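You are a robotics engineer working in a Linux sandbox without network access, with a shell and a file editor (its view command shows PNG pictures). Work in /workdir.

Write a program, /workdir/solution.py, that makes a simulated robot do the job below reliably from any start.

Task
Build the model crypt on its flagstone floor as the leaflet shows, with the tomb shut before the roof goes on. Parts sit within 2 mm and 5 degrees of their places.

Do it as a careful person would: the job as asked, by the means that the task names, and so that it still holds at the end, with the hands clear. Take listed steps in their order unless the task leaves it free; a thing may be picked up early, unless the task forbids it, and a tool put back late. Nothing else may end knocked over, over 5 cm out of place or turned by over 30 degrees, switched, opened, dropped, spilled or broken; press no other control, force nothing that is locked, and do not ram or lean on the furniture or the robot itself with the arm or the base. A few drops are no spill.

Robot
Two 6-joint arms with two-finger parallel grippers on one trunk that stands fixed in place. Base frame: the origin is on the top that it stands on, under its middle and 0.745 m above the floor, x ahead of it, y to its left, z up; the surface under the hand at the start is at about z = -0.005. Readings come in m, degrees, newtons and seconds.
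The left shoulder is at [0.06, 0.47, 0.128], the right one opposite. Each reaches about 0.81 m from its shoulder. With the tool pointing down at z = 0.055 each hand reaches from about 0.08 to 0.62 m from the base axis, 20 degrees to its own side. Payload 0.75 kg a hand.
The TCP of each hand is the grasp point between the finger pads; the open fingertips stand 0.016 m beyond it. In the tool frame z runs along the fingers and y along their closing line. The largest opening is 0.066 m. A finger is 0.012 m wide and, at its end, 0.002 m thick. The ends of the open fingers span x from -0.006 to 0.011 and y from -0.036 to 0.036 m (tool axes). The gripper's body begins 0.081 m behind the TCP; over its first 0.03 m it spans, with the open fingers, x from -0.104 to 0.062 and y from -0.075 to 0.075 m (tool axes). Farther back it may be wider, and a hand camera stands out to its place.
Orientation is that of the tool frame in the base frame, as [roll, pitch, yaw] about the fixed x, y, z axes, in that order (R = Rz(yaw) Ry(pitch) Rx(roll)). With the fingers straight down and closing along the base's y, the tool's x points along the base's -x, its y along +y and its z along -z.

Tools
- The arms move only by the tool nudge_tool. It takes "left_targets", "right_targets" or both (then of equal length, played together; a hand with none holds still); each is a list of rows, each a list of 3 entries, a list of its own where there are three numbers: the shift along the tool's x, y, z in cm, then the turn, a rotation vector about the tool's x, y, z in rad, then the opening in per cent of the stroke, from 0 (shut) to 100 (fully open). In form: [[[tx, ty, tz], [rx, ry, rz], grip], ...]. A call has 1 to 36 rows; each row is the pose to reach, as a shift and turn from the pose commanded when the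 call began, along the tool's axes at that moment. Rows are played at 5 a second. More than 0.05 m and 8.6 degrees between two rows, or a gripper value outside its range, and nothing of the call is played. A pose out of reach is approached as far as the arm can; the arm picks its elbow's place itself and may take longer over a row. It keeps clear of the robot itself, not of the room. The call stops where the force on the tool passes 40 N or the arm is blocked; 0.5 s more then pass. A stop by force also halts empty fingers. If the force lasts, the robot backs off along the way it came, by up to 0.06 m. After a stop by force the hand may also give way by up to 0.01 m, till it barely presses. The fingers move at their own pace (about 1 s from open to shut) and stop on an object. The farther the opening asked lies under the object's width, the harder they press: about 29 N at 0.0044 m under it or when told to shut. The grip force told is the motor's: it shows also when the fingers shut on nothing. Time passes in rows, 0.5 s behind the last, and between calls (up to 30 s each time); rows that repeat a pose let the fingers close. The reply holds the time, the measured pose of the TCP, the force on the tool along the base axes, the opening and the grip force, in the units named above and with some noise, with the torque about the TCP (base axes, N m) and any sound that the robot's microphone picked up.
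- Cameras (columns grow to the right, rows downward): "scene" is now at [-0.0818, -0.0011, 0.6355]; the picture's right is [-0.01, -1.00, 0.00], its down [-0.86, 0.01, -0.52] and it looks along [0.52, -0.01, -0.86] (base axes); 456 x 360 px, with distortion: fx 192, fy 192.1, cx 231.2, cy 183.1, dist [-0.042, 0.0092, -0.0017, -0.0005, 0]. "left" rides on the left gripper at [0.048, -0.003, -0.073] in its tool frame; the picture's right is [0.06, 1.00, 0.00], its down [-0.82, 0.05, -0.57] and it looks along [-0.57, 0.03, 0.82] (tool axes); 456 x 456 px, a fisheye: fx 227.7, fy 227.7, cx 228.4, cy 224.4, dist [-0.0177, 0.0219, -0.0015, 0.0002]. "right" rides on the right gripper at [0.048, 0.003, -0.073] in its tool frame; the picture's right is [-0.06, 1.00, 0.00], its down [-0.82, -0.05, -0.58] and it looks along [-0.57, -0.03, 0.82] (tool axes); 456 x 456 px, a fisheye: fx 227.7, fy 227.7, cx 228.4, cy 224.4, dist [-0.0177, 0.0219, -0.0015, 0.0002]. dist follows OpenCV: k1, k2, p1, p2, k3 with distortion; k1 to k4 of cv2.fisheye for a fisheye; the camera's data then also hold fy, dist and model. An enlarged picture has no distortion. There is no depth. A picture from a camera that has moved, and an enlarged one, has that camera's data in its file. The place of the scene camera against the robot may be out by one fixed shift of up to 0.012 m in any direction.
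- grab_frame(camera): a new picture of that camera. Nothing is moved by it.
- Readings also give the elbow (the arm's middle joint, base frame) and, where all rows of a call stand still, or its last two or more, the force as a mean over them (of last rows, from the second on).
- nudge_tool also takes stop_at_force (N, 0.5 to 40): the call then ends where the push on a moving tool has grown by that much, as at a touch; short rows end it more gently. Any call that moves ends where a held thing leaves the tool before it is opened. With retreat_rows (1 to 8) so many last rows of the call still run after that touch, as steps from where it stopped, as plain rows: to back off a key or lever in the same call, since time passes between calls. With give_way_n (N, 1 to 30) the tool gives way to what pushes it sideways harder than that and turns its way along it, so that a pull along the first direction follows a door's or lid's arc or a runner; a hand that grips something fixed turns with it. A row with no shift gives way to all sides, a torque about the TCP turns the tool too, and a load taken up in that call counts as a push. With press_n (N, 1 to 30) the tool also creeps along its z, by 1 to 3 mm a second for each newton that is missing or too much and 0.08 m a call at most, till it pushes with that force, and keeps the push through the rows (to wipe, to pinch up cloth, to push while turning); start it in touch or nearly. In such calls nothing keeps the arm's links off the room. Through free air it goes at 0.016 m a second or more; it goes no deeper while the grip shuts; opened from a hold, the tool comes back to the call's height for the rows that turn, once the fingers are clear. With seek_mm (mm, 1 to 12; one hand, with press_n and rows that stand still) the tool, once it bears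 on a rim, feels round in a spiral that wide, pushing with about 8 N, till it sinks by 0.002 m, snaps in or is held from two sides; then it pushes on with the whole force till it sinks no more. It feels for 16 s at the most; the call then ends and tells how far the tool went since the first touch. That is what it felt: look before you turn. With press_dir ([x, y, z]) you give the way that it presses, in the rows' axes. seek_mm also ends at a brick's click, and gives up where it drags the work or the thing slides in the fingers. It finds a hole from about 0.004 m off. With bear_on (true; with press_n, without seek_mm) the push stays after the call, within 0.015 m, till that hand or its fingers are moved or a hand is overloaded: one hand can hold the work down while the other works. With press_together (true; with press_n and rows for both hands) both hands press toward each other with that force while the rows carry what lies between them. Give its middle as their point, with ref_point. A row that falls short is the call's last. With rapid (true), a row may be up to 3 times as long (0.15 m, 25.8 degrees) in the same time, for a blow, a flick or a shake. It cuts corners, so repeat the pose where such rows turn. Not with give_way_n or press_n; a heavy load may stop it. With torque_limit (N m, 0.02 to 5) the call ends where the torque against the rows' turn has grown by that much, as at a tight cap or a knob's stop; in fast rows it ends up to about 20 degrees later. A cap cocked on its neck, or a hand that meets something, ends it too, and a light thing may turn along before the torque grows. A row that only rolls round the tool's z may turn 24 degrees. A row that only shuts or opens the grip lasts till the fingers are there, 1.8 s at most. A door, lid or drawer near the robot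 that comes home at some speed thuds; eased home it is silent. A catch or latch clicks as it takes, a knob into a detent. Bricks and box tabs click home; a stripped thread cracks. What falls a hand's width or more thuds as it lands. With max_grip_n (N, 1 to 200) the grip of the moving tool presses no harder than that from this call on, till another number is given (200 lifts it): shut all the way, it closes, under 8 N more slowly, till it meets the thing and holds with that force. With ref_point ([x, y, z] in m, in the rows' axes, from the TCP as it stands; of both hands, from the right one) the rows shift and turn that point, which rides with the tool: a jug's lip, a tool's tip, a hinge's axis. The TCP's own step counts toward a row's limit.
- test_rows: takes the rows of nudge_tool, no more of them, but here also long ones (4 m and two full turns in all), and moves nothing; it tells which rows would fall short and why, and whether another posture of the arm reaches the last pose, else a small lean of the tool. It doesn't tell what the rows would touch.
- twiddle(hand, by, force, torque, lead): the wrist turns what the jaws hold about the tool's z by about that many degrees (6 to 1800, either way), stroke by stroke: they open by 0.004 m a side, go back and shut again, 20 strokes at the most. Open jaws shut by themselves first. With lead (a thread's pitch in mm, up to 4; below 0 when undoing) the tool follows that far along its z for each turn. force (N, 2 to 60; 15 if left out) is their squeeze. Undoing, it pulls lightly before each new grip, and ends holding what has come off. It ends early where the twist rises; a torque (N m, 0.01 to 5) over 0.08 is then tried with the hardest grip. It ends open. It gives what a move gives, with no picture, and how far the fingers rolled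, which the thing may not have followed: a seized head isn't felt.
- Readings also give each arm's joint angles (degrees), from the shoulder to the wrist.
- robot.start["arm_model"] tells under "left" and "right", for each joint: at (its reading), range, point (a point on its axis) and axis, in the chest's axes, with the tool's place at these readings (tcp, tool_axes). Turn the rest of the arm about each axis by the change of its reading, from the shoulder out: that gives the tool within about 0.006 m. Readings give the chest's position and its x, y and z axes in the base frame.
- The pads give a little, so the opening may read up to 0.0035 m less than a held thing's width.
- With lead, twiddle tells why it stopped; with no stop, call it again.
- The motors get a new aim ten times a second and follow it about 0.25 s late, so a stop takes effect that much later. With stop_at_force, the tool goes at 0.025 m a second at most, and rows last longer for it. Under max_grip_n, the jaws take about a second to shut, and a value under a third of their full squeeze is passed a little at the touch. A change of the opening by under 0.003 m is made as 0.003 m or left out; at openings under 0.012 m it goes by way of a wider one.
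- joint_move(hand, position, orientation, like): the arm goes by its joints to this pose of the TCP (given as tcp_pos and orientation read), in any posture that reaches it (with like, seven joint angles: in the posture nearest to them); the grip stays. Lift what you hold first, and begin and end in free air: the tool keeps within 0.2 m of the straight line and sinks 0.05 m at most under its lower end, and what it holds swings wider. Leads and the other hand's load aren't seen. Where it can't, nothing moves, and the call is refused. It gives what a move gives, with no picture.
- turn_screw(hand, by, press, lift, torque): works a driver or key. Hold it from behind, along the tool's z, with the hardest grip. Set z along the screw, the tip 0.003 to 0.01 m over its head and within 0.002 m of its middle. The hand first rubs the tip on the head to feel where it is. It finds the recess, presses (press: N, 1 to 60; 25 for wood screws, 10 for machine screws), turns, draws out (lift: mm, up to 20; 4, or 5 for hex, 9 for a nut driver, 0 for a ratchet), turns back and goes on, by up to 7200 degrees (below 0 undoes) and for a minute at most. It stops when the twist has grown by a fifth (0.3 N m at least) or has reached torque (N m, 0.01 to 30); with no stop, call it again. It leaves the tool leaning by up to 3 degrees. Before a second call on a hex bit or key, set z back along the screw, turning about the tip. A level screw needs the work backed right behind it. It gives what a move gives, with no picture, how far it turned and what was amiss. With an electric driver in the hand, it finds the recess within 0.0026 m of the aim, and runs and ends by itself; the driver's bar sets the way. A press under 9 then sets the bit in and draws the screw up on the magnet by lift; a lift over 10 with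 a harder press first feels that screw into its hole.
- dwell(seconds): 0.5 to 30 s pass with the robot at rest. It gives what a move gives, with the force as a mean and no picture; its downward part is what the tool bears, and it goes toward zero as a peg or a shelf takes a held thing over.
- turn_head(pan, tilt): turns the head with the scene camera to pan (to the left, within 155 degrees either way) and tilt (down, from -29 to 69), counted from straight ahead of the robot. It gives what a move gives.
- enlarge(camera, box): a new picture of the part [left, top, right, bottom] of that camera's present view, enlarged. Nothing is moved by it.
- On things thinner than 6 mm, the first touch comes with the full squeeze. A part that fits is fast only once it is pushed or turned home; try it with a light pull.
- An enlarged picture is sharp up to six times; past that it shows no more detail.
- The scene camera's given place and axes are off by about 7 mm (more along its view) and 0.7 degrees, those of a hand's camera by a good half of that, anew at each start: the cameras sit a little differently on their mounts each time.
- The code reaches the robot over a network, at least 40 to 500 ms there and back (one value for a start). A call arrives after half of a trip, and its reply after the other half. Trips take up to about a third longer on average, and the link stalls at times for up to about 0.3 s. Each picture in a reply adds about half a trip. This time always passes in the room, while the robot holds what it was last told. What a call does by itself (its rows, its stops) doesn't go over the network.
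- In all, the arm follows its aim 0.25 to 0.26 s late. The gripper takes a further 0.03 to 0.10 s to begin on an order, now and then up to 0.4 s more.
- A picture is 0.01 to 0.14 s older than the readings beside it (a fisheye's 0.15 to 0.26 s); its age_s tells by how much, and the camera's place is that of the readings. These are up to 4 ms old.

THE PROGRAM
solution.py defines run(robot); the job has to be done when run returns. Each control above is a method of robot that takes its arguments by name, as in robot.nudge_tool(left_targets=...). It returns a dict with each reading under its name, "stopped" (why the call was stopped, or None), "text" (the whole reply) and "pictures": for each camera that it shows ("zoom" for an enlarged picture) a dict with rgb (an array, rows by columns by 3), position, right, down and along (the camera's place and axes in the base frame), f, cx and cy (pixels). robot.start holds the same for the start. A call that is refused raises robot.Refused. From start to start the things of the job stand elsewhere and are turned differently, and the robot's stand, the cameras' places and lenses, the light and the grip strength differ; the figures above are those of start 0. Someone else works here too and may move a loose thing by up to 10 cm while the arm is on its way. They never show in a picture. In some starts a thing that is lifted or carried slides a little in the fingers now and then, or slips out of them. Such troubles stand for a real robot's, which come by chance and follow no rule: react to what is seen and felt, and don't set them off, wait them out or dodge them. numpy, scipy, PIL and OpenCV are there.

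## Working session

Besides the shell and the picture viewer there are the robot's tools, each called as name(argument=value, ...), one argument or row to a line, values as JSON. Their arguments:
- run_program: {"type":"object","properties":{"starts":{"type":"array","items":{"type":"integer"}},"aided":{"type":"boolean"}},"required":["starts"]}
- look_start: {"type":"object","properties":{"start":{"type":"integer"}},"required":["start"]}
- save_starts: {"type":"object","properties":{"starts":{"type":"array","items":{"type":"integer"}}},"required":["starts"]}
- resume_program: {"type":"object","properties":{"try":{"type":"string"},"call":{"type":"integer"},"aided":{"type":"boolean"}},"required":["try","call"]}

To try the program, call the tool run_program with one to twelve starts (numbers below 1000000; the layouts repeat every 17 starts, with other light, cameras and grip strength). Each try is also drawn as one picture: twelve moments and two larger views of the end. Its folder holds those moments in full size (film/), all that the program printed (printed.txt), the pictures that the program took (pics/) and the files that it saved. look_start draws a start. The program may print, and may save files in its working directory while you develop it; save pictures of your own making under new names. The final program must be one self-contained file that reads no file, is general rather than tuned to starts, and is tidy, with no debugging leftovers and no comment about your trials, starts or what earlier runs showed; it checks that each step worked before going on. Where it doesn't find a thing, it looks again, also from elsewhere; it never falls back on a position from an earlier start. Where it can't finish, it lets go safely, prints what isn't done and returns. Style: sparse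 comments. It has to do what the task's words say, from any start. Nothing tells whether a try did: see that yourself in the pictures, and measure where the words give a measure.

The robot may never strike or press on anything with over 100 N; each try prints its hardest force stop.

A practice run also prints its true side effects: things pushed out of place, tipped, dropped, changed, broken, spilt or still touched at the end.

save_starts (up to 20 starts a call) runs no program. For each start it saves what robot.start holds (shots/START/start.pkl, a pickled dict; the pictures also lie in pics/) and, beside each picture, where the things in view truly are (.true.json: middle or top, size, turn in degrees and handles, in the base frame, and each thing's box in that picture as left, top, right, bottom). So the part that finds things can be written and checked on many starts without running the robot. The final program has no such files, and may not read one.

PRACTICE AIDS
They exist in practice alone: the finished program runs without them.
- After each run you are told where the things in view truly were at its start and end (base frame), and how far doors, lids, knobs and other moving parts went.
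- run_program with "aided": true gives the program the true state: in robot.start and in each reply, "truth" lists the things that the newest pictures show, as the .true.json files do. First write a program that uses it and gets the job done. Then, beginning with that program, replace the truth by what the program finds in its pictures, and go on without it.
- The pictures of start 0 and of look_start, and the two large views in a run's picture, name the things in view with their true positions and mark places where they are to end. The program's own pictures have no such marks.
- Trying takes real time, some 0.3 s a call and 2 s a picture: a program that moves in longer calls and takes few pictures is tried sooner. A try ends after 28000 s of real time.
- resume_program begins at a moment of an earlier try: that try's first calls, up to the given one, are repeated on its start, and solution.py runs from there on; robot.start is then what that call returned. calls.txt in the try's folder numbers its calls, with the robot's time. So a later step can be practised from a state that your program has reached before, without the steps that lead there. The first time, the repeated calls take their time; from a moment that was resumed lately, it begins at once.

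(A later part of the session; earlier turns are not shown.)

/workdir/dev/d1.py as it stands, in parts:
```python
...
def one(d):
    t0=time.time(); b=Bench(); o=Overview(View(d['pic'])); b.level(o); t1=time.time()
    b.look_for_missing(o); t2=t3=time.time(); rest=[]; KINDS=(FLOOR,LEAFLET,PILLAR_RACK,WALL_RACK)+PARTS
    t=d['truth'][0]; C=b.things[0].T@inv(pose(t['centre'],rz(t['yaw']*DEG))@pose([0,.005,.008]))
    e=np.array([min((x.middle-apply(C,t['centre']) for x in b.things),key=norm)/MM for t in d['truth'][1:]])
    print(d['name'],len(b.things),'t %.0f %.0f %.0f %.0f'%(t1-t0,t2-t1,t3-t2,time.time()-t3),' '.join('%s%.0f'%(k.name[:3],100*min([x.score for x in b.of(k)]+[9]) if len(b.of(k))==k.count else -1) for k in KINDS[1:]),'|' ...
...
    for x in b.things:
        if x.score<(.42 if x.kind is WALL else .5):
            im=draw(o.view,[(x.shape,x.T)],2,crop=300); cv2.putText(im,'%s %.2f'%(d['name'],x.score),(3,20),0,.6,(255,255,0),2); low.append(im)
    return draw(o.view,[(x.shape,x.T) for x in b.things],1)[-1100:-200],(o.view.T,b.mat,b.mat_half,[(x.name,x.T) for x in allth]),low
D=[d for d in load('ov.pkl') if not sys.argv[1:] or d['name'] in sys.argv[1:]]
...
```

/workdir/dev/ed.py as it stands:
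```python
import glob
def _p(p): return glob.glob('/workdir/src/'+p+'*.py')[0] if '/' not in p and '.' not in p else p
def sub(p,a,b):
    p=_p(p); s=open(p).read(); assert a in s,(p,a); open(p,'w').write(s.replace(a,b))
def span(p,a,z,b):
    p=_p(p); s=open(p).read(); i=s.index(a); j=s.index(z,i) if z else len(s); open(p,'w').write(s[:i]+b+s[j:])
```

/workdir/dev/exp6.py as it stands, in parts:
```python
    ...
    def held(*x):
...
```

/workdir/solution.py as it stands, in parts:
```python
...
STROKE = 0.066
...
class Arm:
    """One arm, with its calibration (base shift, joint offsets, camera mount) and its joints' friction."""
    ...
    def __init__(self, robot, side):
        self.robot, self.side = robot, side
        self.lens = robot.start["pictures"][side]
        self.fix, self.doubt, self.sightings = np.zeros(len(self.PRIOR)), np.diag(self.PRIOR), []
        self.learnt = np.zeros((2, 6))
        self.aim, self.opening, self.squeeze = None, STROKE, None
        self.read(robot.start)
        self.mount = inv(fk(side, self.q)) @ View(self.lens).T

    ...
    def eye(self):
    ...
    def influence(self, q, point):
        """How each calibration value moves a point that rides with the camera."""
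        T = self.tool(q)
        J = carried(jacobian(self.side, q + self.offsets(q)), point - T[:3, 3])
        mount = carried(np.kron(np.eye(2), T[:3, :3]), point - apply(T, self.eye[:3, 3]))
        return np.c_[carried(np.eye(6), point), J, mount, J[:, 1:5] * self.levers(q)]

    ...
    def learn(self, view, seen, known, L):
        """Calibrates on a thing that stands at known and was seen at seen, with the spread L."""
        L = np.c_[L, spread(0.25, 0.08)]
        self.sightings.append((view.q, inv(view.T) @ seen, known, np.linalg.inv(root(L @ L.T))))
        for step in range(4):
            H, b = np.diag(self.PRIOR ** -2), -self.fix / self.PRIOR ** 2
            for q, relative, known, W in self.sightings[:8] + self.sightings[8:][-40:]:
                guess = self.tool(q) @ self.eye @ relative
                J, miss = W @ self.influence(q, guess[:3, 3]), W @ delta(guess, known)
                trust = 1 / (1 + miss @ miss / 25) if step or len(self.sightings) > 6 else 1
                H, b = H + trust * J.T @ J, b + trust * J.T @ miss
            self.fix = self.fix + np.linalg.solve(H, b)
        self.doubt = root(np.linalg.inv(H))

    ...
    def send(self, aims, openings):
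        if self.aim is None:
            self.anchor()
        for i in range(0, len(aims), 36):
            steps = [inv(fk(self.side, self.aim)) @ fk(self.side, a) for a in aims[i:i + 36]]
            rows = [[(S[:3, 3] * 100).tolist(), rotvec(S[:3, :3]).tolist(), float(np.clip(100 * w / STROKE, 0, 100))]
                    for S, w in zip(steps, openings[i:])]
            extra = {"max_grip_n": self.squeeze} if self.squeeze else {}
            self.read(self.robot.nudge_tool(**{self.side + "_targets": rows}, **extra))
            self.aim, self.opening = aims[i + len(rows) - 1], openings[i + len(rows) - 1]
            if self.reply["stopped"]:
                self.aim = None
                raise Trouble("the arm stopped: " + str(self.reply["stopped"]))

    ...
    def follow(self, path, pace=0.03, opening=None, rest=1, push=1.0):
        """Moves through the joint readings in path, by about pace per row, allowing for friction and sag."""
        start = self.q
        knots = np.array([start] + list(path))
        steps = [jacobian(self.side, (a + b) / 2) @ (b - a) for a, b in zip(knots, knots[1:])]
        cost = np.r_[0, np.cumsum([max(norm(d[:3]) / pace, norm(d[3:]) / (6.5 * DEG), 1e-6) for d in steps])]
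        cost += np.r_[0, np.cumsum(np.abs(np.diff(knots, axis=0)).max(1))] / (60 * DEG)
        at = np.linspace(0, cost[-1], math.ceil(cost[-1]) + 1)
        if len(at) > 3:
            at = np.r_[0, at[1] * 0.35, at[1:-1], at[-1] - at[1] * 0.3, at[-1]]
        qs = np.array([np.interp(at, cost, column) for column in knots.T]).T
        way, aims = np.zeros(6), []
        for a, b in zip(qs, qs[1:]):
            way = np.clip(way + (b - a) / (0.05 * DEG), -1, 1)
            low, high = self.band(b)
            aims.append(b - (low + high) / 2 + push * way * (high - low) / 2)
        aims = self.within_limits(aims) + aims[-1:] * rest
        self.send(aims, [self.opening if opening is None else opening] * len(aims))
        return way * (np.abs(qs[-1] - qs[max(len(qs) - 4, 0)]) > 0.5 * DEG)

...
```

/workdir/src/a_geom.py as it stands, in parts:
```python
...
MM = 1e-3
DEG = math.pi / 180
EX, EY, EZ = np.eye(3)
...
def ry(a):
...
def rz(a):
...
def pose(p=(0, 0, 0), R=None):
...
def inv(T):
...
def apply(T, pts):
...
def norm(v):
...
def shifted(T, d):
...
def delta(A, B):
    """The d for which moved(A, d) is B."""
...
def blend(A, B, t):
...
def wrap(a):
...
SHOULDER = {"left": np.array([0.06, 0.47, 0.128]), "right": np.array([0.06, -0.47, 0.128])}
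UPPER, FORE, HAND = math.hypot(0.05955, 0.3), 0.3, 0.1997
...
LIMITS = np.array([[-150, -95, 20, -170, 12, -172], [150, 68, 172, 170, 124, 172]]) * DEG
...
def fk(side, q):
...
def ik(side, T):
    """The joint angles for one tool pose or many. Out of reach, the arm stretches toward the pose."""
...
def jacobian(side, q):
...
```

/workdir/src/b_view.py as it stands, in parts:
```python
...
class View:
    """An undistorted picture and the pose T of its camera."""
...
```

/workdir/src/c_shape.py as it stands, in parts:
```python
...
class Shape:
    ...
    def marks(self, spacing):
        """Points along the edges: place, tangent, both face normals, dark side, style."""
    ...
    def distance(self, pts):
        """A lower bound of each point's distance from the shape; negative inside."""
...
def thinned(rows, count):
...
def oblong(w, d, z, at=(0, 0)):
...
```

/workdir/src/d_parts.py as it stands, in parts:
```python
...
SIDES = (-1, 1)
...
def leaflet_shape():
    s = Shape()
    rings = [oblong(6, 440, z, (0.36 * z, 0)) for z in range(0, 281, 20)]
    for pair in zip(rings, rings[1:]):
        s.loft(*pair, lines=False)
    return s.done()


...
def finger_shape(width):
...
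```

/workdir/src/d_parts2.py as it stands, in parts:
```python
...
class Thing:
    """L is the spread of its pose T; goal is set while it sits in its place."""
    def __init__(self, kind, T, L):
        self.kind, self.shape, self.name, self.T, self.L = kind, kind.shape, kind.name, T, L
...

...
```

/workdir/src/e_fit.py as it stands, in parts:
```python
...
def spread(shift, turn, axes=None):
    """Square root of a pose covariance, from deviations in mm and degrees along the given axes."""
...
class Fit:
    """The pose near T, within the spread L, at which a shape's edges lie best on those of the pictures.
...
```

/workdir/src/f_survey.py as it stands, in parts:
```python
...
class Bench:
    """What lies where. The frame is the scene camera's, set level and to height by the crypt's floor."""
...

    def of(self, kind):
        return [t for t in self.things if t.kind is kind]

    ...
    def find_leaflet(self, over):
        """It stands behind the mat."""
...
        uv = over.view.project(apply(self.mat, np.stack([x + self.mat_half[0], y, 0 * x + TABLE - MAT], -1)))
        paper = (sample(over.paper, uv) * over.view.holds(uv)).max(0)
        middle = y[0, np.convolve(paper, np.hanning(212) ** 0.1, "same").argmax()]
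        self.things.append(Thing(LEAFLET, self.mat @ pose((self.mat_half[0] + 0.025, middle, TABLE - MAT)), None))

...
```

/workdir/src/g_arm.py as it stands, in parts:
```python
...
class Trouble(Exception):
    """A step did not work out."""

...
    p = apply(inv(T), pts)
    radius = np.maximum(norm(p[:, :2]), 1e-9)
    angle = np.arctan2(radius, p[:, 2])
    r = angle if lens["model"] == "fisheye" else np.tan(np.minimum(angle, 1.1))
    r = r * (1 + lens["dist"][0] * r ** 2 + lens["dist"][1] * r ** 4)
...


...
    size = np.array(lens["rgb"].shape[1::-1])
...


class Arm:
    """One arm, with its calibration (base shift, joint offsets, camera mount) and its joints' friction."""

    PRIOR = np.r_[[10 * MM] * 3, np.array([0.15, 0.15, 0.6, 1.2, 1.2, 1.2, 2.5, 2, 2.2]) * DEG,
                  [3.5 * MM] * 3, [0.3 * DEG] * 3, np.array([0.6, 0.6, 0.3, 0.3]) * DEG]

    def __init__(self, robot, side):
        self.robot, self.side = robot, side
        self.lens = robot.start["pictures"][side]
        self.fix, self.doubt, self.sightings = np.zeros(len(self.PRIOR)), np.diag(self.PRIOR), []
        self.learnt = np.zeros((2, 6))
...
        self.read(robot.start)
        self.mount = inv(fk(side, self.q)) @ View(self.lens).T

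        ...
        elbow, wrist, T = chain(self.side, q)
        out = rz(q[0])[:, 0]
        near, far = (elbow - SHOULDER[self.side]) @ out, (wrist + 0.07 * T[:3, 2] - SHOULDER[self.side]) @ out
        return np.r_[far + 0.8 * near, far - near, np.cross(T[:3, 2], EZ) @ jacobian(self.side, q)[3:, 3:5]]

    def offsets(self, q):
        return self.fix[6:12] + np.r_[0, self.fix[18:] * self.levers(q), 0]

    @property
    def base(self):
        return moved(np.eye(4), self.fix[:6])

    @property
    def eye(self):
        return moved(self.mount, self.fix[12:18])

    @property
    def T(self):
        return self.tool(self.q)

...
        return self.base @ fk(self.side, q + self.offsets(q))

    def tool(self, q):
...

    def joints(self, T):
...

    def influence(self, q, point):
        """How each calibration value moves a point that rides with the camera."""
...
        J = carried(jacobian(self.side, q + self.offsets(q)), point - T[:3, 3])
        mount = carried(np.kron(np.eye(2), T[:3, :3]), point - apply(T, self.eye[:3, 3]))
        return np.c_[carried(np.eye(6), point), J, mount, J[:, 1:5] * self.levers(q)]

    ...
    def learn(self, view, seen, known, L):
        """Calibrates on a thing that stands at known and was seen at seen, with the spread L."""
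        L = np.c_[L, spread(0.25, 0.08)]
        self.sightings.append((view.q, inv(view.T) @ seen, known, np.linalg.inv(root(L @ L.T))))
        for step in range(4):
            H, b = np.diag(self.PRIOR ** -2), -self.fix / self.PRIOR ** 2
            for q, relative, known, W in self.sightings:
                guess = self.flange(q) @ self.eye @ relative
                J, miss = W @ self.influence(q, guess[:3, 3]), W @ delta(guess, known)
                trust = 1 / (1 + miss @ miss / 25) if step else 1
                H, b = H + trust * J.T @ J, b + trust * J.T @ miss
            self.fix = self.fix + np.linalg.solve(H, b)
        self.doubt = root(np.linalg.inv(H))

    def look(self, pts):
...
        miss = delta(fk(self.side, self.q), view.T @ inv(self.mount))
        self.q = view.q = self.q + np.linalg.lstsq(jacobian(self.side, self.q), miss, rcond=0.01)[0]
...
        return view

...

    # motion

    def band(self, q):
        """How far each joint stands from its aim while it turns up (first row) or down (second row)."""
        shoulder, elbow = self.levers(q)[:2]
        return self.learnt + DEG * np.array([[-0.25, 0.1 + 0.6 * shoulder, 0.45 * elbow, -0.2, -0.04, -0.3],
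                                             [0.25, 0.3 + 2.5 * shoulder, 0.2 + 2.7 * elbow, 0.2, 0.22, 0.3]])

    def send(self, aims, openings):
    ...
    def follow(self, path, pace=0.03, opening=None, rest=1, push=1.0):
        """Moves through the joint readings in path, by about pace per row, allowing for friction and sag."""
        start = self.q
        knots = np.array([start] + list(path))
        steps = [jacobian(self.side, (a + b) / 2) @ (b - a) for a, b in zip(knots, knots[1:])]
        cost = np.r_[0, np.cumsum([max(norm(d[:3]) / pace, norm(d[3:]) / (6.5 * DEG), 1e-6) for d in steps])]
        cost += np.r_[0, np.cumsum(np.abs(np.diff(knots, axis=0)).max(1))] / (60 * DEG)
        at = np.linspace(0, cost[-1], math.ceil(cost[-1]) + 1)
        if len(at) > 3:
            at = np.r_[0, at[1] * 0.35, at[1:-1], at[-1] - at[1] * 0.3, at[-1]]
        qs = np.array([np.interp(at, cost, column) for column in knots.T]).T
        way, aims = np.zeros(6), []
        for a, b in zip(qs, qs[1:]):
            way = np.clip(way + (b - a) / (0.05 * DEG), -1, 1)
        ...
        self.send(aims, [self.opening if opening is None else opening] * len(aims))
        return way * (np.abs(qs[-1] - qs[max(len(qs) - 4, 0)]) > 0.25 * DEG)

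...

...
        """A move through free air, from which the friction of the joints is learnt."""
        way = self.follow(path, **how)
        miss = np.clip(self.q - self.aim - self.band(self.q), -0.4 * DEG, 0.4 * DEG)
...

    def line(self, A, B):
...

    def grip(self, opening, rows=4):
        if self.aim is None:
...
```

```bash
cd /workdir/dev && python3 - <<'E'
from ed import *
sub('/workdir/dev/d1.py',"    low=[]\n","    low=[]; allth=list(b.things); b.things.remove(b.of(LEAFLET)[0])\n")
sub('/workdir/dev/d1.py',"[(x.name,x.T) for x in b.things]","[(x.name,x.T) for x in allth]")
sub('/workdir/src/d_parts.py',"oblong(6, 420, z","oblong(6, 440, z")
sub('f_',"x, y = np.mgrid[0.035:0.06:0.003, -0.6:0.6:0.002]","x, y = np.mgrid[0.03:0.045:0.003, -0.6:0.6:0.002]")
span('g_','def enlarge(','class Arm','''def pixels(lens, T, pts):
    """Where the points show in the whole picture of the camera that stands at T."""
    p = apply(inv(T), pts)
    radius = np.maximum(norm(p[:, :2]), 1e-9)
    angle = np.arctan2(radius, p[:, 2])
    r = angle if lens["model"] == "fisheye" else np.tan(np.minimum(angle, 1.1))
    r = r * (1 + lens["dist"][0] * r ** 2 + lens["dist"][1] * r ** 4)
    return p[:, :2] * (lens["f"] * r / radius)[:, None] + (lens["cx"], lens["cy"])


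def enlarge(robot, camera, lens, middle, share):
    size = np.array(lens["rgb"].shape[1::-1])
    low = np.clip(middle - size * share / 2, 0, size * (1 - share))
    box = [int(round(n)) for n in np.r_[low, low + size * share]]
    return robot.enlarge(camera=camera, box=box)["pictures"]["zoom"]


''')
sub('g_','''        self.aim, self.opening, self.squeeze = None, STROKE, None
''','''        self.aim, self.opening, self.tips = None, STROKE, np.eye(4)
        self.held, self.hold = None, None
''')
sub('g_','''            extra = {"max_grip_n": self.squeeze} if self.squeeze else {}
''','')
sub('g_',', **extra))','))')
span('g_','''    @property
    def T(self):''','    def influence','''    @property
    def T(self):
        return self.tool(self.q)

    def flange(self, q):
        return self.base @ fk(self.side, q + self.offsets(q))

    def tool(self, q):
        return self.flange(q) @ self.tips

    def joints(self, T):
        """The readings at which the fingers truly stand at T; for many poses, without the share of the load."""
        q = ik(self.side, inv(self.base) @ T @ inv(self.tips))
        return q - (self.fix[6:12] if q.ndim > 1 else self.offsets(q - self.fix[6:12]))

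''')
sub('g_','''        T = self.tool(q)
        J = carried''','''        T = self.flange(q)
        J = carried''')
sub('g_',"guess = self.tool(q) @ self.eye","guess = self.flange(q) @ self.eye")
sub('g_',"self.sightings[:8] + self.sightings[8:][-40:]:","self.sightings:")
sub('g_'," if step or len(self.sightings) > 6 else 1"," if step else 1")
span('g_','    def look(','    # motion','''    def look(self, pts):
        uv = pixels(self.lens, self.flange(self.q) @ self.eye, pts)
        share = np.clip(np.ptp(uv, axis=0).max() / len(self.lens["rgb"]), 1 / 6, 0.62)
        view = View(enlarge(self.robot, self.side, self.lens, (uv.min(0) + uv.max(0)) / 2, share))
        miss = delta(fk(self.side, self.q), view.T @ inv(self.mount))
        self.q = view.q = self.q + np.linalg.lstsq(jacobian(self.side, self.q), miss, rcond=0.01)[0]
        view.T = self.flange(self.q) @ self.eye
        return view

    def find_tips(self):
        view = self.look(apply(self.T, [(0.01, -0.045, 0.02), (-0.01, 0.045, -0.01)]))
        fit = Fit(finger_shape(self.width), self.T, spread(2.5, 0.2), [(view, ())])
        note('tips', fit.score, (inv(self.T) @ fit.T)[:3, 3] / MM, self.fix[:18] / np.r_[U, [DEG] * 6, U])  #dev
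        if fit.score > 0.5:
            self.tips = self.tips @ pose((inv(self.T) @ fit.T)[:3, 3])

''')
span('g_','    def travel(','    def grip','''    def travel(self, path, gain=0.12, **how):
        """A move through free air, from which the friction of the joints is learnt."""
        way = self.follow(path, **how)
        miss = np.clip(self.q - self.aim - self.band(self.q), -0.4 * DEG, 0.4 * DEG)
        self.learnt += gain * miss * [way > 0.9, way < -0.9]

    def line(self, A, B):
        steps = np.linspace(0, 1, 2 + int(norm(A[:3, 3] - B[:3, 3]) / 0.01))[1:]
        path = np.array([self.joints(blend(A, B, t)) for t in steps])
        low = self.joints(min(A, B, key=lambda T: T[2, 3]))
        return list(np.clip(low + wrap(path - low), *LIMITS))

''')
sub('g_',"> 0.5 * DEG)","> 0.25 * DEG)")
E
cat > ../src/h_plan.py <<'E'


# ---------------------------------------------------------------- planning

MARGINS = np.array([0, 2, 4, 7, 12, 20])
TIERS = [(8 * MM, 2, 4, 0.0), (5 * MM, 1, 3, 0.7), (2.5 * MM, 0, 1, 3.0)]  # finger gap, margins of tips and hand, cost
TIP = np.array([5.5, 0, 16]) * MM


def hand_points():
    """Points on the gripper: place, the side that they move to as it opens, whether they face outward."""
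    rows = []
    for z, side, outer in itertools.product((16, 13, 10, 6, 1, -5, -12, -20, -29, -39, -49, -60, -71), SIDES, (0, 1)):
        low, high, y = (np.interp(z, (-49, -20, 16), values) for values in
                        ((-23, -12.5, 0.5), (23, 17.5, 10.5), (31, 18, 2) if outer else (6.5, 3.6, 0)))
        rows += [(x, side * y, z, side, outer) for x in np.linspace(low, high, 3)]
    for box in (((-25, 25), (-76, 76), (-111, -81)), ((-32, 32), (-50, 50), (-150, -111)), ((34, 63), (-18, 18), (-100, -59)),
                ((-104, -25), (-25, 25), (-140, -93)), ((-113, -104), (-25, 25), (-135, -108)),
                ((-35, 35), (-35, 35), (-235, -150))):
        grid = np.array(list(itertools.product(*[np.linspace(a, b, 2 + (b - a) // 19) for a, b in box])))
        rows += [(*p, 0, 0) for p in grid[np.any((grid == grid[0]) | (grid == grid[-1]), 1)]]
    return np.array(rows) * (MM, MM, MM, 1, 1)


HAND_POINTS = hand_points()


def grasps_of(kind):
    """The tool's poses in the thing's frame, their widths and their costs."""
    found = []
    for (rank, (axis, point, width)), angle in itertools.product(enumerate(kind.holds), range(0, 360, 10)):
        R = np.c_[np.roll(axis, 1), axis, np.cross(np.roll(axis, 1), axis)] @ ry(angle * DEG)
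        for depth, cost in ((3, 0), (-1, 0.7), (-5, 2)):
            G = pose(np.multiply(point, MM), R) @ pose(EZ * depth * MM - TIP)
            hand = HAND_POINTS[:, :3] + EY * HAND_POINTS[:, 3:4] * (width / 2 + 1.5) * MM
            pinched = apply(G, [TIP - 3.5 * MM * EZ])[0]
            if kind.shape.distance(apply(G, hand)).min() > 0 and np.all((kind.shape.low < pinched) & (pinched < kind.shape.high)):
                found.append((G, width * MM, cost + 0.4 * min(rank, 2)))
    return [np.array(column) for column in zip(*found)]


GRASPS = {kind: grasps_of(kind) for kind in PARTS}


class Terrain:
    """The height of everything on the bench in mm, widened by each of the margins."""

    LOW, SIZE = np.array([-0.25, -0.8, TABLE]), np.array([1050, 1600])

    def __init__(self, bench, without=()):
        solids = [apply(t.T, corners) for t in bench.things if t not in without for corners in t.shape.corners]
        solids += [corners + EZ * TABLE for corners in TRUNK.corners]
        solids.append(apply(bench.mat, oblong(*2 * bench.mat_half, 0)))
        top = np.zeros(self.SIZE, np.uint8)
        for pts in sorted(solids, key=lambda p: p[:, 2].max()):
            cells = np.round((pts - self.LOW) / MM).astype(np.int32)
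            cv2.fillConvexPoly(top, cv2.convexHull(cells[:, [1, 0]]), int(np.clip(cells[:, 2].max(), 0, 255)))
        discs = [cv2.getStructuringElement(cv2.MORPH_ELLIPSE, (2 * m + 1, 2 * m + 1)) for m in MARGINS]
        self.maps = np.array([cv2.dilate(top, disc) for disc in discs])

    def height(self, pts, margin):
        cells = np.clip(((pts[..., :2] - self.LOW[:2]) / MM + 0.5).astype(int), 0, self.SIZE - 1)
        top = self.maps[margin, cells[..., 0], cells[..., 1]]
        return TABLE + top * MM + 0.05 * (top == 255)

    def slack(self, poses, widths, tier):
        """How far the hand could sink from each pose before it comes too near to something."""
        gap, fine, coarse, _ = tier
        bulky = HAND_POINTS[:, 2] < -10 * MM
        apart = HAND_POINTS[:, 3] * (np.reshape(widths, (-1, 1)) / 2 + gap * HAND_POINTS[:, 4])
        pts = (HAND_POINTS[:, :3] + apart[..., None] * EY) @ poses[:, :3, :3].transpose(0, 2, 1) + poses[:, None, :3, 3]
        room = pts[..., 2] - self.height(pts, np.where(bulky, coarse, fine))
        return (room - MM * np.where(bulky, MARGINS[coarse], MARGINS[fine] / 2)).min(1)

    def tiers(self, poses, widths):
        """For each pose the first tier at which the hand is clear, or one past the last."""
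        tier = np.zeros(len(poses), int)
        for k, limits in enumerate(TIERS):
            which = np.flatnonzero(tier == k)
            tier[which] += self.slack(poses[which], widths[which], limits) < 0
        return tier

    def spots(self, radius):
        """Level, empty places between the arms, the roomiest first."""
        top = self.maps[0, ::4, ::4]
        step = cv2.morphologyEx(top, cv2.MORPH_GRADIENT, np.ones((3, 3)))
        level, room = (4 * MM * cv2.distanceTransform(mask.astype(np.uint8), cv2.DIST_L2, 5)
                       for mask in (step == 0, top < (MAT - TABLE) / MM + 2))
        xy = np.indices(top.shape).transpose(1, 2, 0) * 4 * MM + self.LOW[:2]
        worth = np.minimum(room, 0.09) + 0.04 - 0.1 * np.abs(xy[..., 1])
        worth *= (level > radius + 0.006) & (room > radius + 0.012) & np.all(np.abs(xy - (0.28, 0)) < (0.21, 0.33), -1)
        found = []
        while worth.max() > 0 and len(found) < 7:
            cell = np.unravel_index(worth.argmax(), worth.shape)
            found.append(np.r_[xy[cell], TABLE + top[cell] * MM])
            worth *= norm(xy - xy[cell]) > 0.08
        return found


def strain(arm, poses):
    """The cost of an arm's posture at tool poses from which it must be able to rise."""
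    low, high = arm.joints(poses), arm.joints(shifted(poses, 0.07 * EZ))
    room = np.minimum(np.minimum(low, high) - LIMITS[0], LIMITS[1] - np.maximum(low, high)) / DEG
    wrist = poses[:, :3, 3] - HAND * poses[:, :3, 2] - SHOULDER[arm.side]
    fine = (room.min(1) > 0) & (room[:, 2] > 6) & (np.abs(low - high).max(1) < 0.9) & (wrist[:, 2] > 0)
    cost = np.sum(np.maximum(1 - room / (5, 5, 27, 15, 8, 15), 0) ** 2 * (1, 1, 4, 1, 1, 1), 1)
    cost += 2 * np.maximum(1 - norm(wrist[:, :2]) / 0.2, 0) + 0.06 * (low[:, 5] ** 2 + low[:, 3] ** 2)
    return np.where(fine, cost, np.inf)


class Placement:
    """A thing at the pose T, and the cost of each grasp of it there by each arm."""

    def __init__(self, kind, T, arms, terrain, extra=0.0):
        G, widths, _ = GRASPS[kind]
        self.poses, self.extra = T @ kind.turns, extra
        tools = self.poses[:, None] @ G
        steep = (tools[..., 2, 2] < -0.3) & (np.abs(tools[..., 2, 1]) < (0.2 if kind.fold == ROUND else 0.6))
        tools, widths = tools[steep], np.broadcast_to(widths, steep.shape)[steep]
        cost = np.array([strain(arm, tools) for arm in arms]) + 2.5 * (1 + tools[:, 2, 2]) ** 2 + 2 * np.abs(tools[:, 2, 1])
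        near = np.isfinite(cost).any(0)
        cost[:, near] += np.array([tier[3] for tier in TIERS] + [np.inf])[terrain.tiers(tools[near], widths[near])]
        table = np.full((len(arms),) + steep.shape, np.inf)
        table[:, steep] = cost
        self.cost, self.turn = table.min(1), table.argmin(1)


class Leg:
    """The best way to carry a thing between two placements in one grasp."""

    def __init__(self, thing, arms, start, end):
        G, widths, costs = GRASPS[thing.kind]
        total = start.cost + costs + end.cost + end.extra
        a, k = np.unravel_index(total.argmin(), total.shape)
        self.thing, self.arm, self.G, self.width, self.cost = thing, arms[a], G[k], widths[k], total[a, k]
        self.start, self.end, self.goal = start.poses[start.turn[a, k]], end.poses[end.turn[a, k]], None


def stopovers(kind, arms, terrain):
    found = []
    for spot, (rank, R) in itertools.product(terrain.spots(kind.shape.radius), enumerate(kind.rests)):
        for yaw in np.arange(0, 360 / (kind.fold if abs(R[2, 2]) > 0.99 else 1), 30):
            T = pose(R=rz(yaw * DEG) @ R)
            foot = np.r_[apply(T, kind.shape.middle)[:2], apply(T, kind.shape.vertices)[:, 2].min()]
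            found.append(Placement(kind, shifted(T, spot - foot), arms, terrain, 2.5 + 1.5 * min(rank, 1)))
    return found


def first_leg(thing, arms, terrain, start, end):
    """The first leg of the cheapest way from start to end, by way of the table where that is better."""
    ends = [end]
    if Leg(thing, arms, start, end).cost > 3:
        ends += stopovers(thing.kind, arms, terrain)
        costs, extras = np.array([p.cost for p in ends]), np.array([p.extra for p in ends])
        onward = np.where(extras, np.inf, 0)
        for _ in range(3):
            best = (costs + onward[:, None, None]).min(0) + GRASPS[thing.kind][2]
            onward = np.minimum(onward, extras + (costs + best).min((1, 2)))
        for placement, value in zip(ends, onward):
            placement.extra = value
    legs = [Leg(thing, arms, start, placement) for placement in ends]
    leg = min(legs, key=lambda x: x.cost)
    return leg, leg is legs[0]


def next_leg(bench, arms, goals):
    """Matches the loose parts to the goals of one step and picks the move to make first."""
    parts = [t for t in bench.things if not t.goal and t.name in [g.name for g in goals]]
    table, options = np.full((len(parts), len(goals)), 100.0), {}
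    for i, thing in enumerate(parts):
        terrain = Terrain(bench, [thing])
        start = Placement(thing.kind, thing.T, arms, terrain)
        start.cost += thing.shunned
        for j, goal in enumerate(goals):
            if goal.name == thing.name:
                end = Placement(thing.kind, bench.floor.T @ goal.T, arms, terrain)
                far = norm(thing.T[:3, 3] - end.poses[0, :3, 3])
                table[i, j] = min(Leg(thing, arms, start, end).cost, 4.5) + far - 20 * (far < 0.03)
                options[i, j] = (terrain, start, end)

    def urgency(pair):
        in_the_way = np.all(np.abs(apply(inv(bench.floor.T), parts[pair[0]].middle)) < (0.11, 0.07, 1))
        return 50 * in_the_way + 3 * np.minimum(options[pair][2].cost, 5).mean() - 0.3 * table[pair]

    for i, j in sorted(filter(options.get, zip(*linear_sum_assignment(table))), key=urgency, reverse=True):
        leg, direct = first_leg(parts[i], arms, *options[i, j])
        if np.isfinite(leg.cost):
            leg.goal = goals[j] if direct else None
            return leg
    raise Trouble("no way is found to the " + " or the ".join(sorted({goal.name for goal in goals})))


def route(arm, T, terrain):
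    """Joint readings that lead up, across and down to the tool pose T, drawing the arm in where it has to."""
    load = apply(arm.hold, thinned(arm.held.shape.marks(6 * MM)[:, :3], 400)) if arm.held else TIP[None]
    start, tried = arm.T, []
    lowest = min(start[2, 3], T[2, 3]) if arm.held else 0.115
    for level, tuck in sorted(itertools.product(lowest + np.arange(0, 0.22, 0.015), (0, 10, 20, 35)),
                              key=lambda way: way[0] + way[1] / 150):
        a, b = (shifted(X, EZ * max(level - X[2, 3], 0)) for X in (start, T))
        up, down = arm.line(start, a), arm.line(T, b)[::-1] + arm.line(T, T)
        t = np.linspace(0, 1, 4 + int(np.abs((up[-1] - down[0]) * (3, 3, 2, 1, 1, 0.6)).max() / (5 * DEG)))[:, None]
        across = up[-1] + t * (down[0] - up[-1]) + (1 - (2 * t - 1) ** 4) * (0, -1, 1, 0, 0, 0) * tuck * DEG
        across = np.clip(across, *LIMITS)
        poses = np.array([arm.tool(q) for q in across])
        pts = load @ poses[:, :3, :3].transpose(0, 2, 1) + poses[:, None, :3, 3]
        slack = min(terrain.slack(poses, arm.width if arm.held else STROKE, (0, 4, 4, 0))[1:-1].min(),
                    (pts[..., 2] - terrain.height(pts, 3)).min() - 8 * MM)
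        tried.append((slack - 0.0002 * len(tried), up + list(across[1:-1]) + down))
        if slack > 6 * MM:
            return tried[-1][1]
    note('route is tight', max(x[0] for x in tried))  #dev
    return max(tried, key=lambda x: x[0])[1]
E
python3 - <<'E'
from ed import *
sub('d_parts2',"self.score, self.goal = 0.0, None","self.score, self.goal, self.shunned = 0.0, None, 0.0")
sub('f_','''    def of(self, kind):''','''    @property
    def floor(self):
        return self.things[0]

    def of(self, kind):''')
E
cat > p1.py <<'E'
from lib import *
from multiprocessing import Pool
import lib
lib.note=lambda *a: print('   ',*a)
cv2.setNumThreads(1)
det=load('det.pkl')
class R: start=load('/workdir/shots/0/start.pkl')
def one(n):
    t0=time.time(); arms=[Arm(R,s) for s in SHOULDER]; b=Bench(); _,b.mat,b.mat_half,th=det[n]
    K={k.name:k for k in (FLOOR,LEAFLET,PILLAR_RACK,WALL_RACK)+PARTS}
    for name,T in th:
        t=Thing(K.get(name,WALL),T,None); t.name=name; b.things.append(t)
    out=[]; lv=[]
    for step in STEPS:
        for _ in range(20):
            goals=[g for g in step if g not in [t.goal for t in b.things]]
            if not goals: break
            try: leg=next_leg(b,arms,goals)
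            except Trouble as e: out.append('FAIL '+goals[0].name); break
            a=leg.arm; A,B=leg.start@leg.G,leg.end@leg.G; ter=Terrain(b,[leg.thing])
            tiers=ter.tiers(np.array([A,B]),np.array([leg.width]*2))
            a.q=route(a,shifted(A,EZ*.05),ter)[-1]; a.q=a.joints(A); a.held,a.hold,a.width=leg.thing,inv(leg.G),leg.width
            p=route(a,shifted(B,EZ*.02),ter); a.q=p[-1]; a.held=None
            out.append('%s%s%s%.1f%s'%(a.side[0].upper(),leg.thing.name[:2],':' if leg.goal else '>>',leg.cost,'' if leg.cost<1.5 else '(%.0f/%.0f t%d%d)'%(math.acos(min(1,-A[2,2]))/DEG,math.acos(min(1,-B[2,2]))/DEG,*tiers)))
            leg.thing.T,leg.thing.goal=leg.end,leg.goal
    print(n,int(n)%17,'%.0fs'%(time.time()-t0),len(out),' '.join(o for o in out if '(' in o or 'FAIL' in o or sys.argv[1:]),flush=True)
Pool(2).map(one,sys.argv[1:] or [n for n in det if int(n)>100 or n=='30'],1)
E
timeout 300 python3 d1.py | cut -c1-8,20-200; timeout 250 python3 p1.py 102 103
```

```text
102 25 tea0 pil71 wal63 roo63 wal45 bat51 tom58 lid62 wel61 bra56 pil51 | [] [4.  2.9 1.5] dpwbwp [array([ 189., -176.,    0.])]
103 25 tea0 pil67 wal57 roo60 wal43 bat52 tom59 lid59 wel63 bra50 pil52 | [] [3.  2.6 1.1] dpwbwp [array([ 189., -178.,    0.])]
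104 25 tea0 pil73 wal63 roo63 wal48 bat42 tom60 lid56 wel65 bra57 pil43 | [] [2.8 1.6 1.5] dpwbwp [array([ 189., -174.,    0.])]
105 25 tea0 pil74 wal57 roo63 wal46 bat47 tom60 lid62 wel66 bra58 pil53 | [] [3.1 3.9 1.6] dpwbwp [array([ 189., -180.,    0.])]
106 25 tea0 pil79 wal54 roo65 wal47 bat53 tom57 lid61 wel62 bra60 pil54 | [] [2.6 1.7 1.4] dpwbwp [array([ 189., -196.,    0.])]
107 25 tea0 pil68 wal68 roo61 wal44 bat56 tom57 lid62 wel62 bra41 pil50 | [] [3.5 2.8 1.4] dpwbwp [array([ 189., -170.,    0.])]
108 25 tea0 pil74 wal64 roo63 wal44 bat56 tom60 lid60 wel61 bra51 pil50 | [] [3.3 1.8 1.4] dpwbwp [array([ 189., -174.,    0.])]
109 25 tea0 pil80 wal68 roo65 wal50 bat51 tom61 lid63 wel70 bra49 pil50 | [] [1.4 2.8 1.8] dpwbwp [array([ 189., -176.,    0.])]
110 25 tea0 pil69 wal66 roo61 wal43 bat50 tom61 lid61 wel59 bra55 pil51 | [] [3.2 2.9 1.3] dpwbwp [array([ 189., -166.,    0.])]
111 25 tea0 pil59 wal63 roo62 wal46 bat56 tom57 lid58 wel63 bra53 pil54 | [] [3.2 1.8 1.1] dpwbwp [array([ 189., -178.,    0.])]
112 25 tea0 pil80 wal66 roo65 wal44 bat57 tom60 lid65 wel64 bra63 pil55 | [] [2.6 2.4 1.4] dpwbwp [array([ 189., -180.,    0.])]
113 25 tea0 pil72 wal59 roo66 wal45 bat56 tom56 lid63 wel69 bra59 pil56 | [] [2.6 2.4 2.4] dpwbwp [array([ 189., -182.,    0.])]
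114 25 tea0 pil69 wal63 roo60 wal44 bat51 tom55 lid56 wel65 bra57 pil54 | [] [1.5 1.1 1.1] dpwbwp [array([ 197., -180.,    0.])]
115 22 tea0 pil55 wal65 roo64 wal44 bat-1 tom55 lid63 wel63 bra-1 pil53 | [] [6.5 2.2 7.7] dpwbwp [array([ 189., -176.,    0.])]
116 25 tea0 pil79 wal61 roo66 wal45 bat50 tom58 lid63 wel63 bra61 pil51 | [] [2.4 2.7 1.5] dpwbwp [array([ 189., -182.,    0.])]
117 23 tea0 pil79 wal68 roo65 wal42 bat-1 tom59 lid62 wel69 bra-1 pil55 | [] [2.9 1.9 0.5] dpwbwp [array([ 189., -182.,    0.])]
118 25 tea0 pil66 wal57 roo61 wal44 bat52 tom57 lid60 wel62 bra51 pil50 | [] [2.8 3.7 2.1] dpwbwp [array([ 189., -180.,    0.])]
21 25 t a0 pil78 wal64 roo64 wal45 bat53 tom58 lid60 wel60 bra56 pil57 | [] [2.  1.8 1.5] dpwbwp [array([ 189., -190.,    0.])]
20 25 t a0 pil74 wal62 roo58 wal47 bat41 tom60 lid58 wel66 bra54 pil48 | [] [3.  3.8 1.5] dpwbwp [array([ 189., -180.,    0.])]
27 25 t a0 pil78 wal59 roo62 wal42 bat53 tom56 lid62 wel60 bra60 pil53 | [] [2.6 2.3 2.6] dpwbwp [array([ 189., -180.,    0.])]
30 25 t a0 pil55 wal61 roo62 wal42 bat48 tom57 lid58 wel63 bra44 pil50 | [] [6.3 2.1 5.2] dpwbwp [array([ 189., -176.,    0.])]
31 25 t a0 pil79 wal53 roo66 wal44 bat50 tom58 lid64 wel65 bra60 pil52 | [] [2.2 1.9 1.6] dpwbwp [array([ 189., -178.,    0.])]
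102 0 7s 20 Lto:0.5 Lwe:0.2 Lli:1.2 Lpi:0.1 Rpi:0.1 Lpi:0.0 Lpi:0.2 Lpi:0.7 Rpi:1.0 Lwi:0.2 Rpl:0.2 Lpl:0.1 Rwi:0.3 Lba:1.7(30/30 t01) Ldo:2.2(42/40 t00) Rro:0.4 Rba:0.9 Rba:0.6 Lbr:0.1 Rbr:0.6
103 1 8s 20 Lto:0.2 Lwe:0.1 Lli:1.0 Lpi:0.1 Lpi:1.7(31/60 t10) Lpi:0.1 Lpi:0.0 Lpi:0.1 Lpi:0.1 Rpl:1.1 Rwi:0.1 Lwi:1.1 Lpl:0.1 Lba:0.1 Ldo:1.3 Rro:0.4 Rba:1.0 Rba:0.7 Rbr:0.3 Rbr:0.0
```

```bash
cd /workdir/dev && timeout 450 python3 p1.py
```

```text
103 1 8s 20 Lpi:1.7(31/60 t10)
102 0 8s 20 Lba:1.7(30/30 t01) Ldo:2.2(42/40 t00)
105 3 8s 20 
104 2 11s 21 Lpi>>7.2(41/40 t10) Lwi:1.6(31/30 t10) Rpl:2.0(33/30 t10)
106 4 8s 20 Lpi:1.7(42/50 t00) Lpi:1.7(21/70 t00) Rba:1.8(50/50 t01)
107 5 9s 21 Rbr>>4.9(28/30 t00)
    route is tight -0.01912771458245756
108 6 9s 20 Rpi:2.5(21/70 t10)
109 7 10s 20 Lpi:2.3(32/60 t00) Lpi:2.3(32/60 t00)
111 9 7s 20 Rba:1.8(30/30 t00)
110 8 13s 22 Lpi>>6.7(28/30 t10) Rwi>>2.6(10/10 t00) Rba:1.6(40/40 t01)
113 11 8s 20 
    route is tight -0.01482976774629109
112 10 13s 22 Lpi>>6.6(9/10 t20) Rpi>>3.6(3/0 t00) Rdo:2.6(32/30 t00)
114 12 12s 23 Lpi>>3.3(2/0 t00) Rpl:1.8(29/30 t01) Rwi>>3.4(13/10 t00) Rro:2.8(50/50 t10) Rba>>3.1(1/0 t00)
115 13 15s 23 Lpi>>5.1(5/0 t10) Rpi>>3.7(12/10 t00) Lpl>>2.6(1/0 t00) Lba>>2.6(10/10 t00) FAIL battlement FAIL brazier
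116 14 12s 23 Lpi>>3.6(33/30 t00) Rpi:2.3(31/60 t10) Lpi>>3.2(8/10 t00) Lpi:1.6(31/60 t00) Lwi:2.4(39/40 t00) Rba>>3.2(20/20 t00)
118 16 8s 20 
117 15 13s 22 Lpl>>2.6(10/10 t00) Lba>>2.6(10/10 t00) FAIL battlement FAIL brazier
30 13 17s 24 Lpi>>6.5(8/10 t20) Rpi>>3.7(12/10 t00) Lpl>>2.8(14/10 t00) Lba>>2.6(10/10 t00)
```

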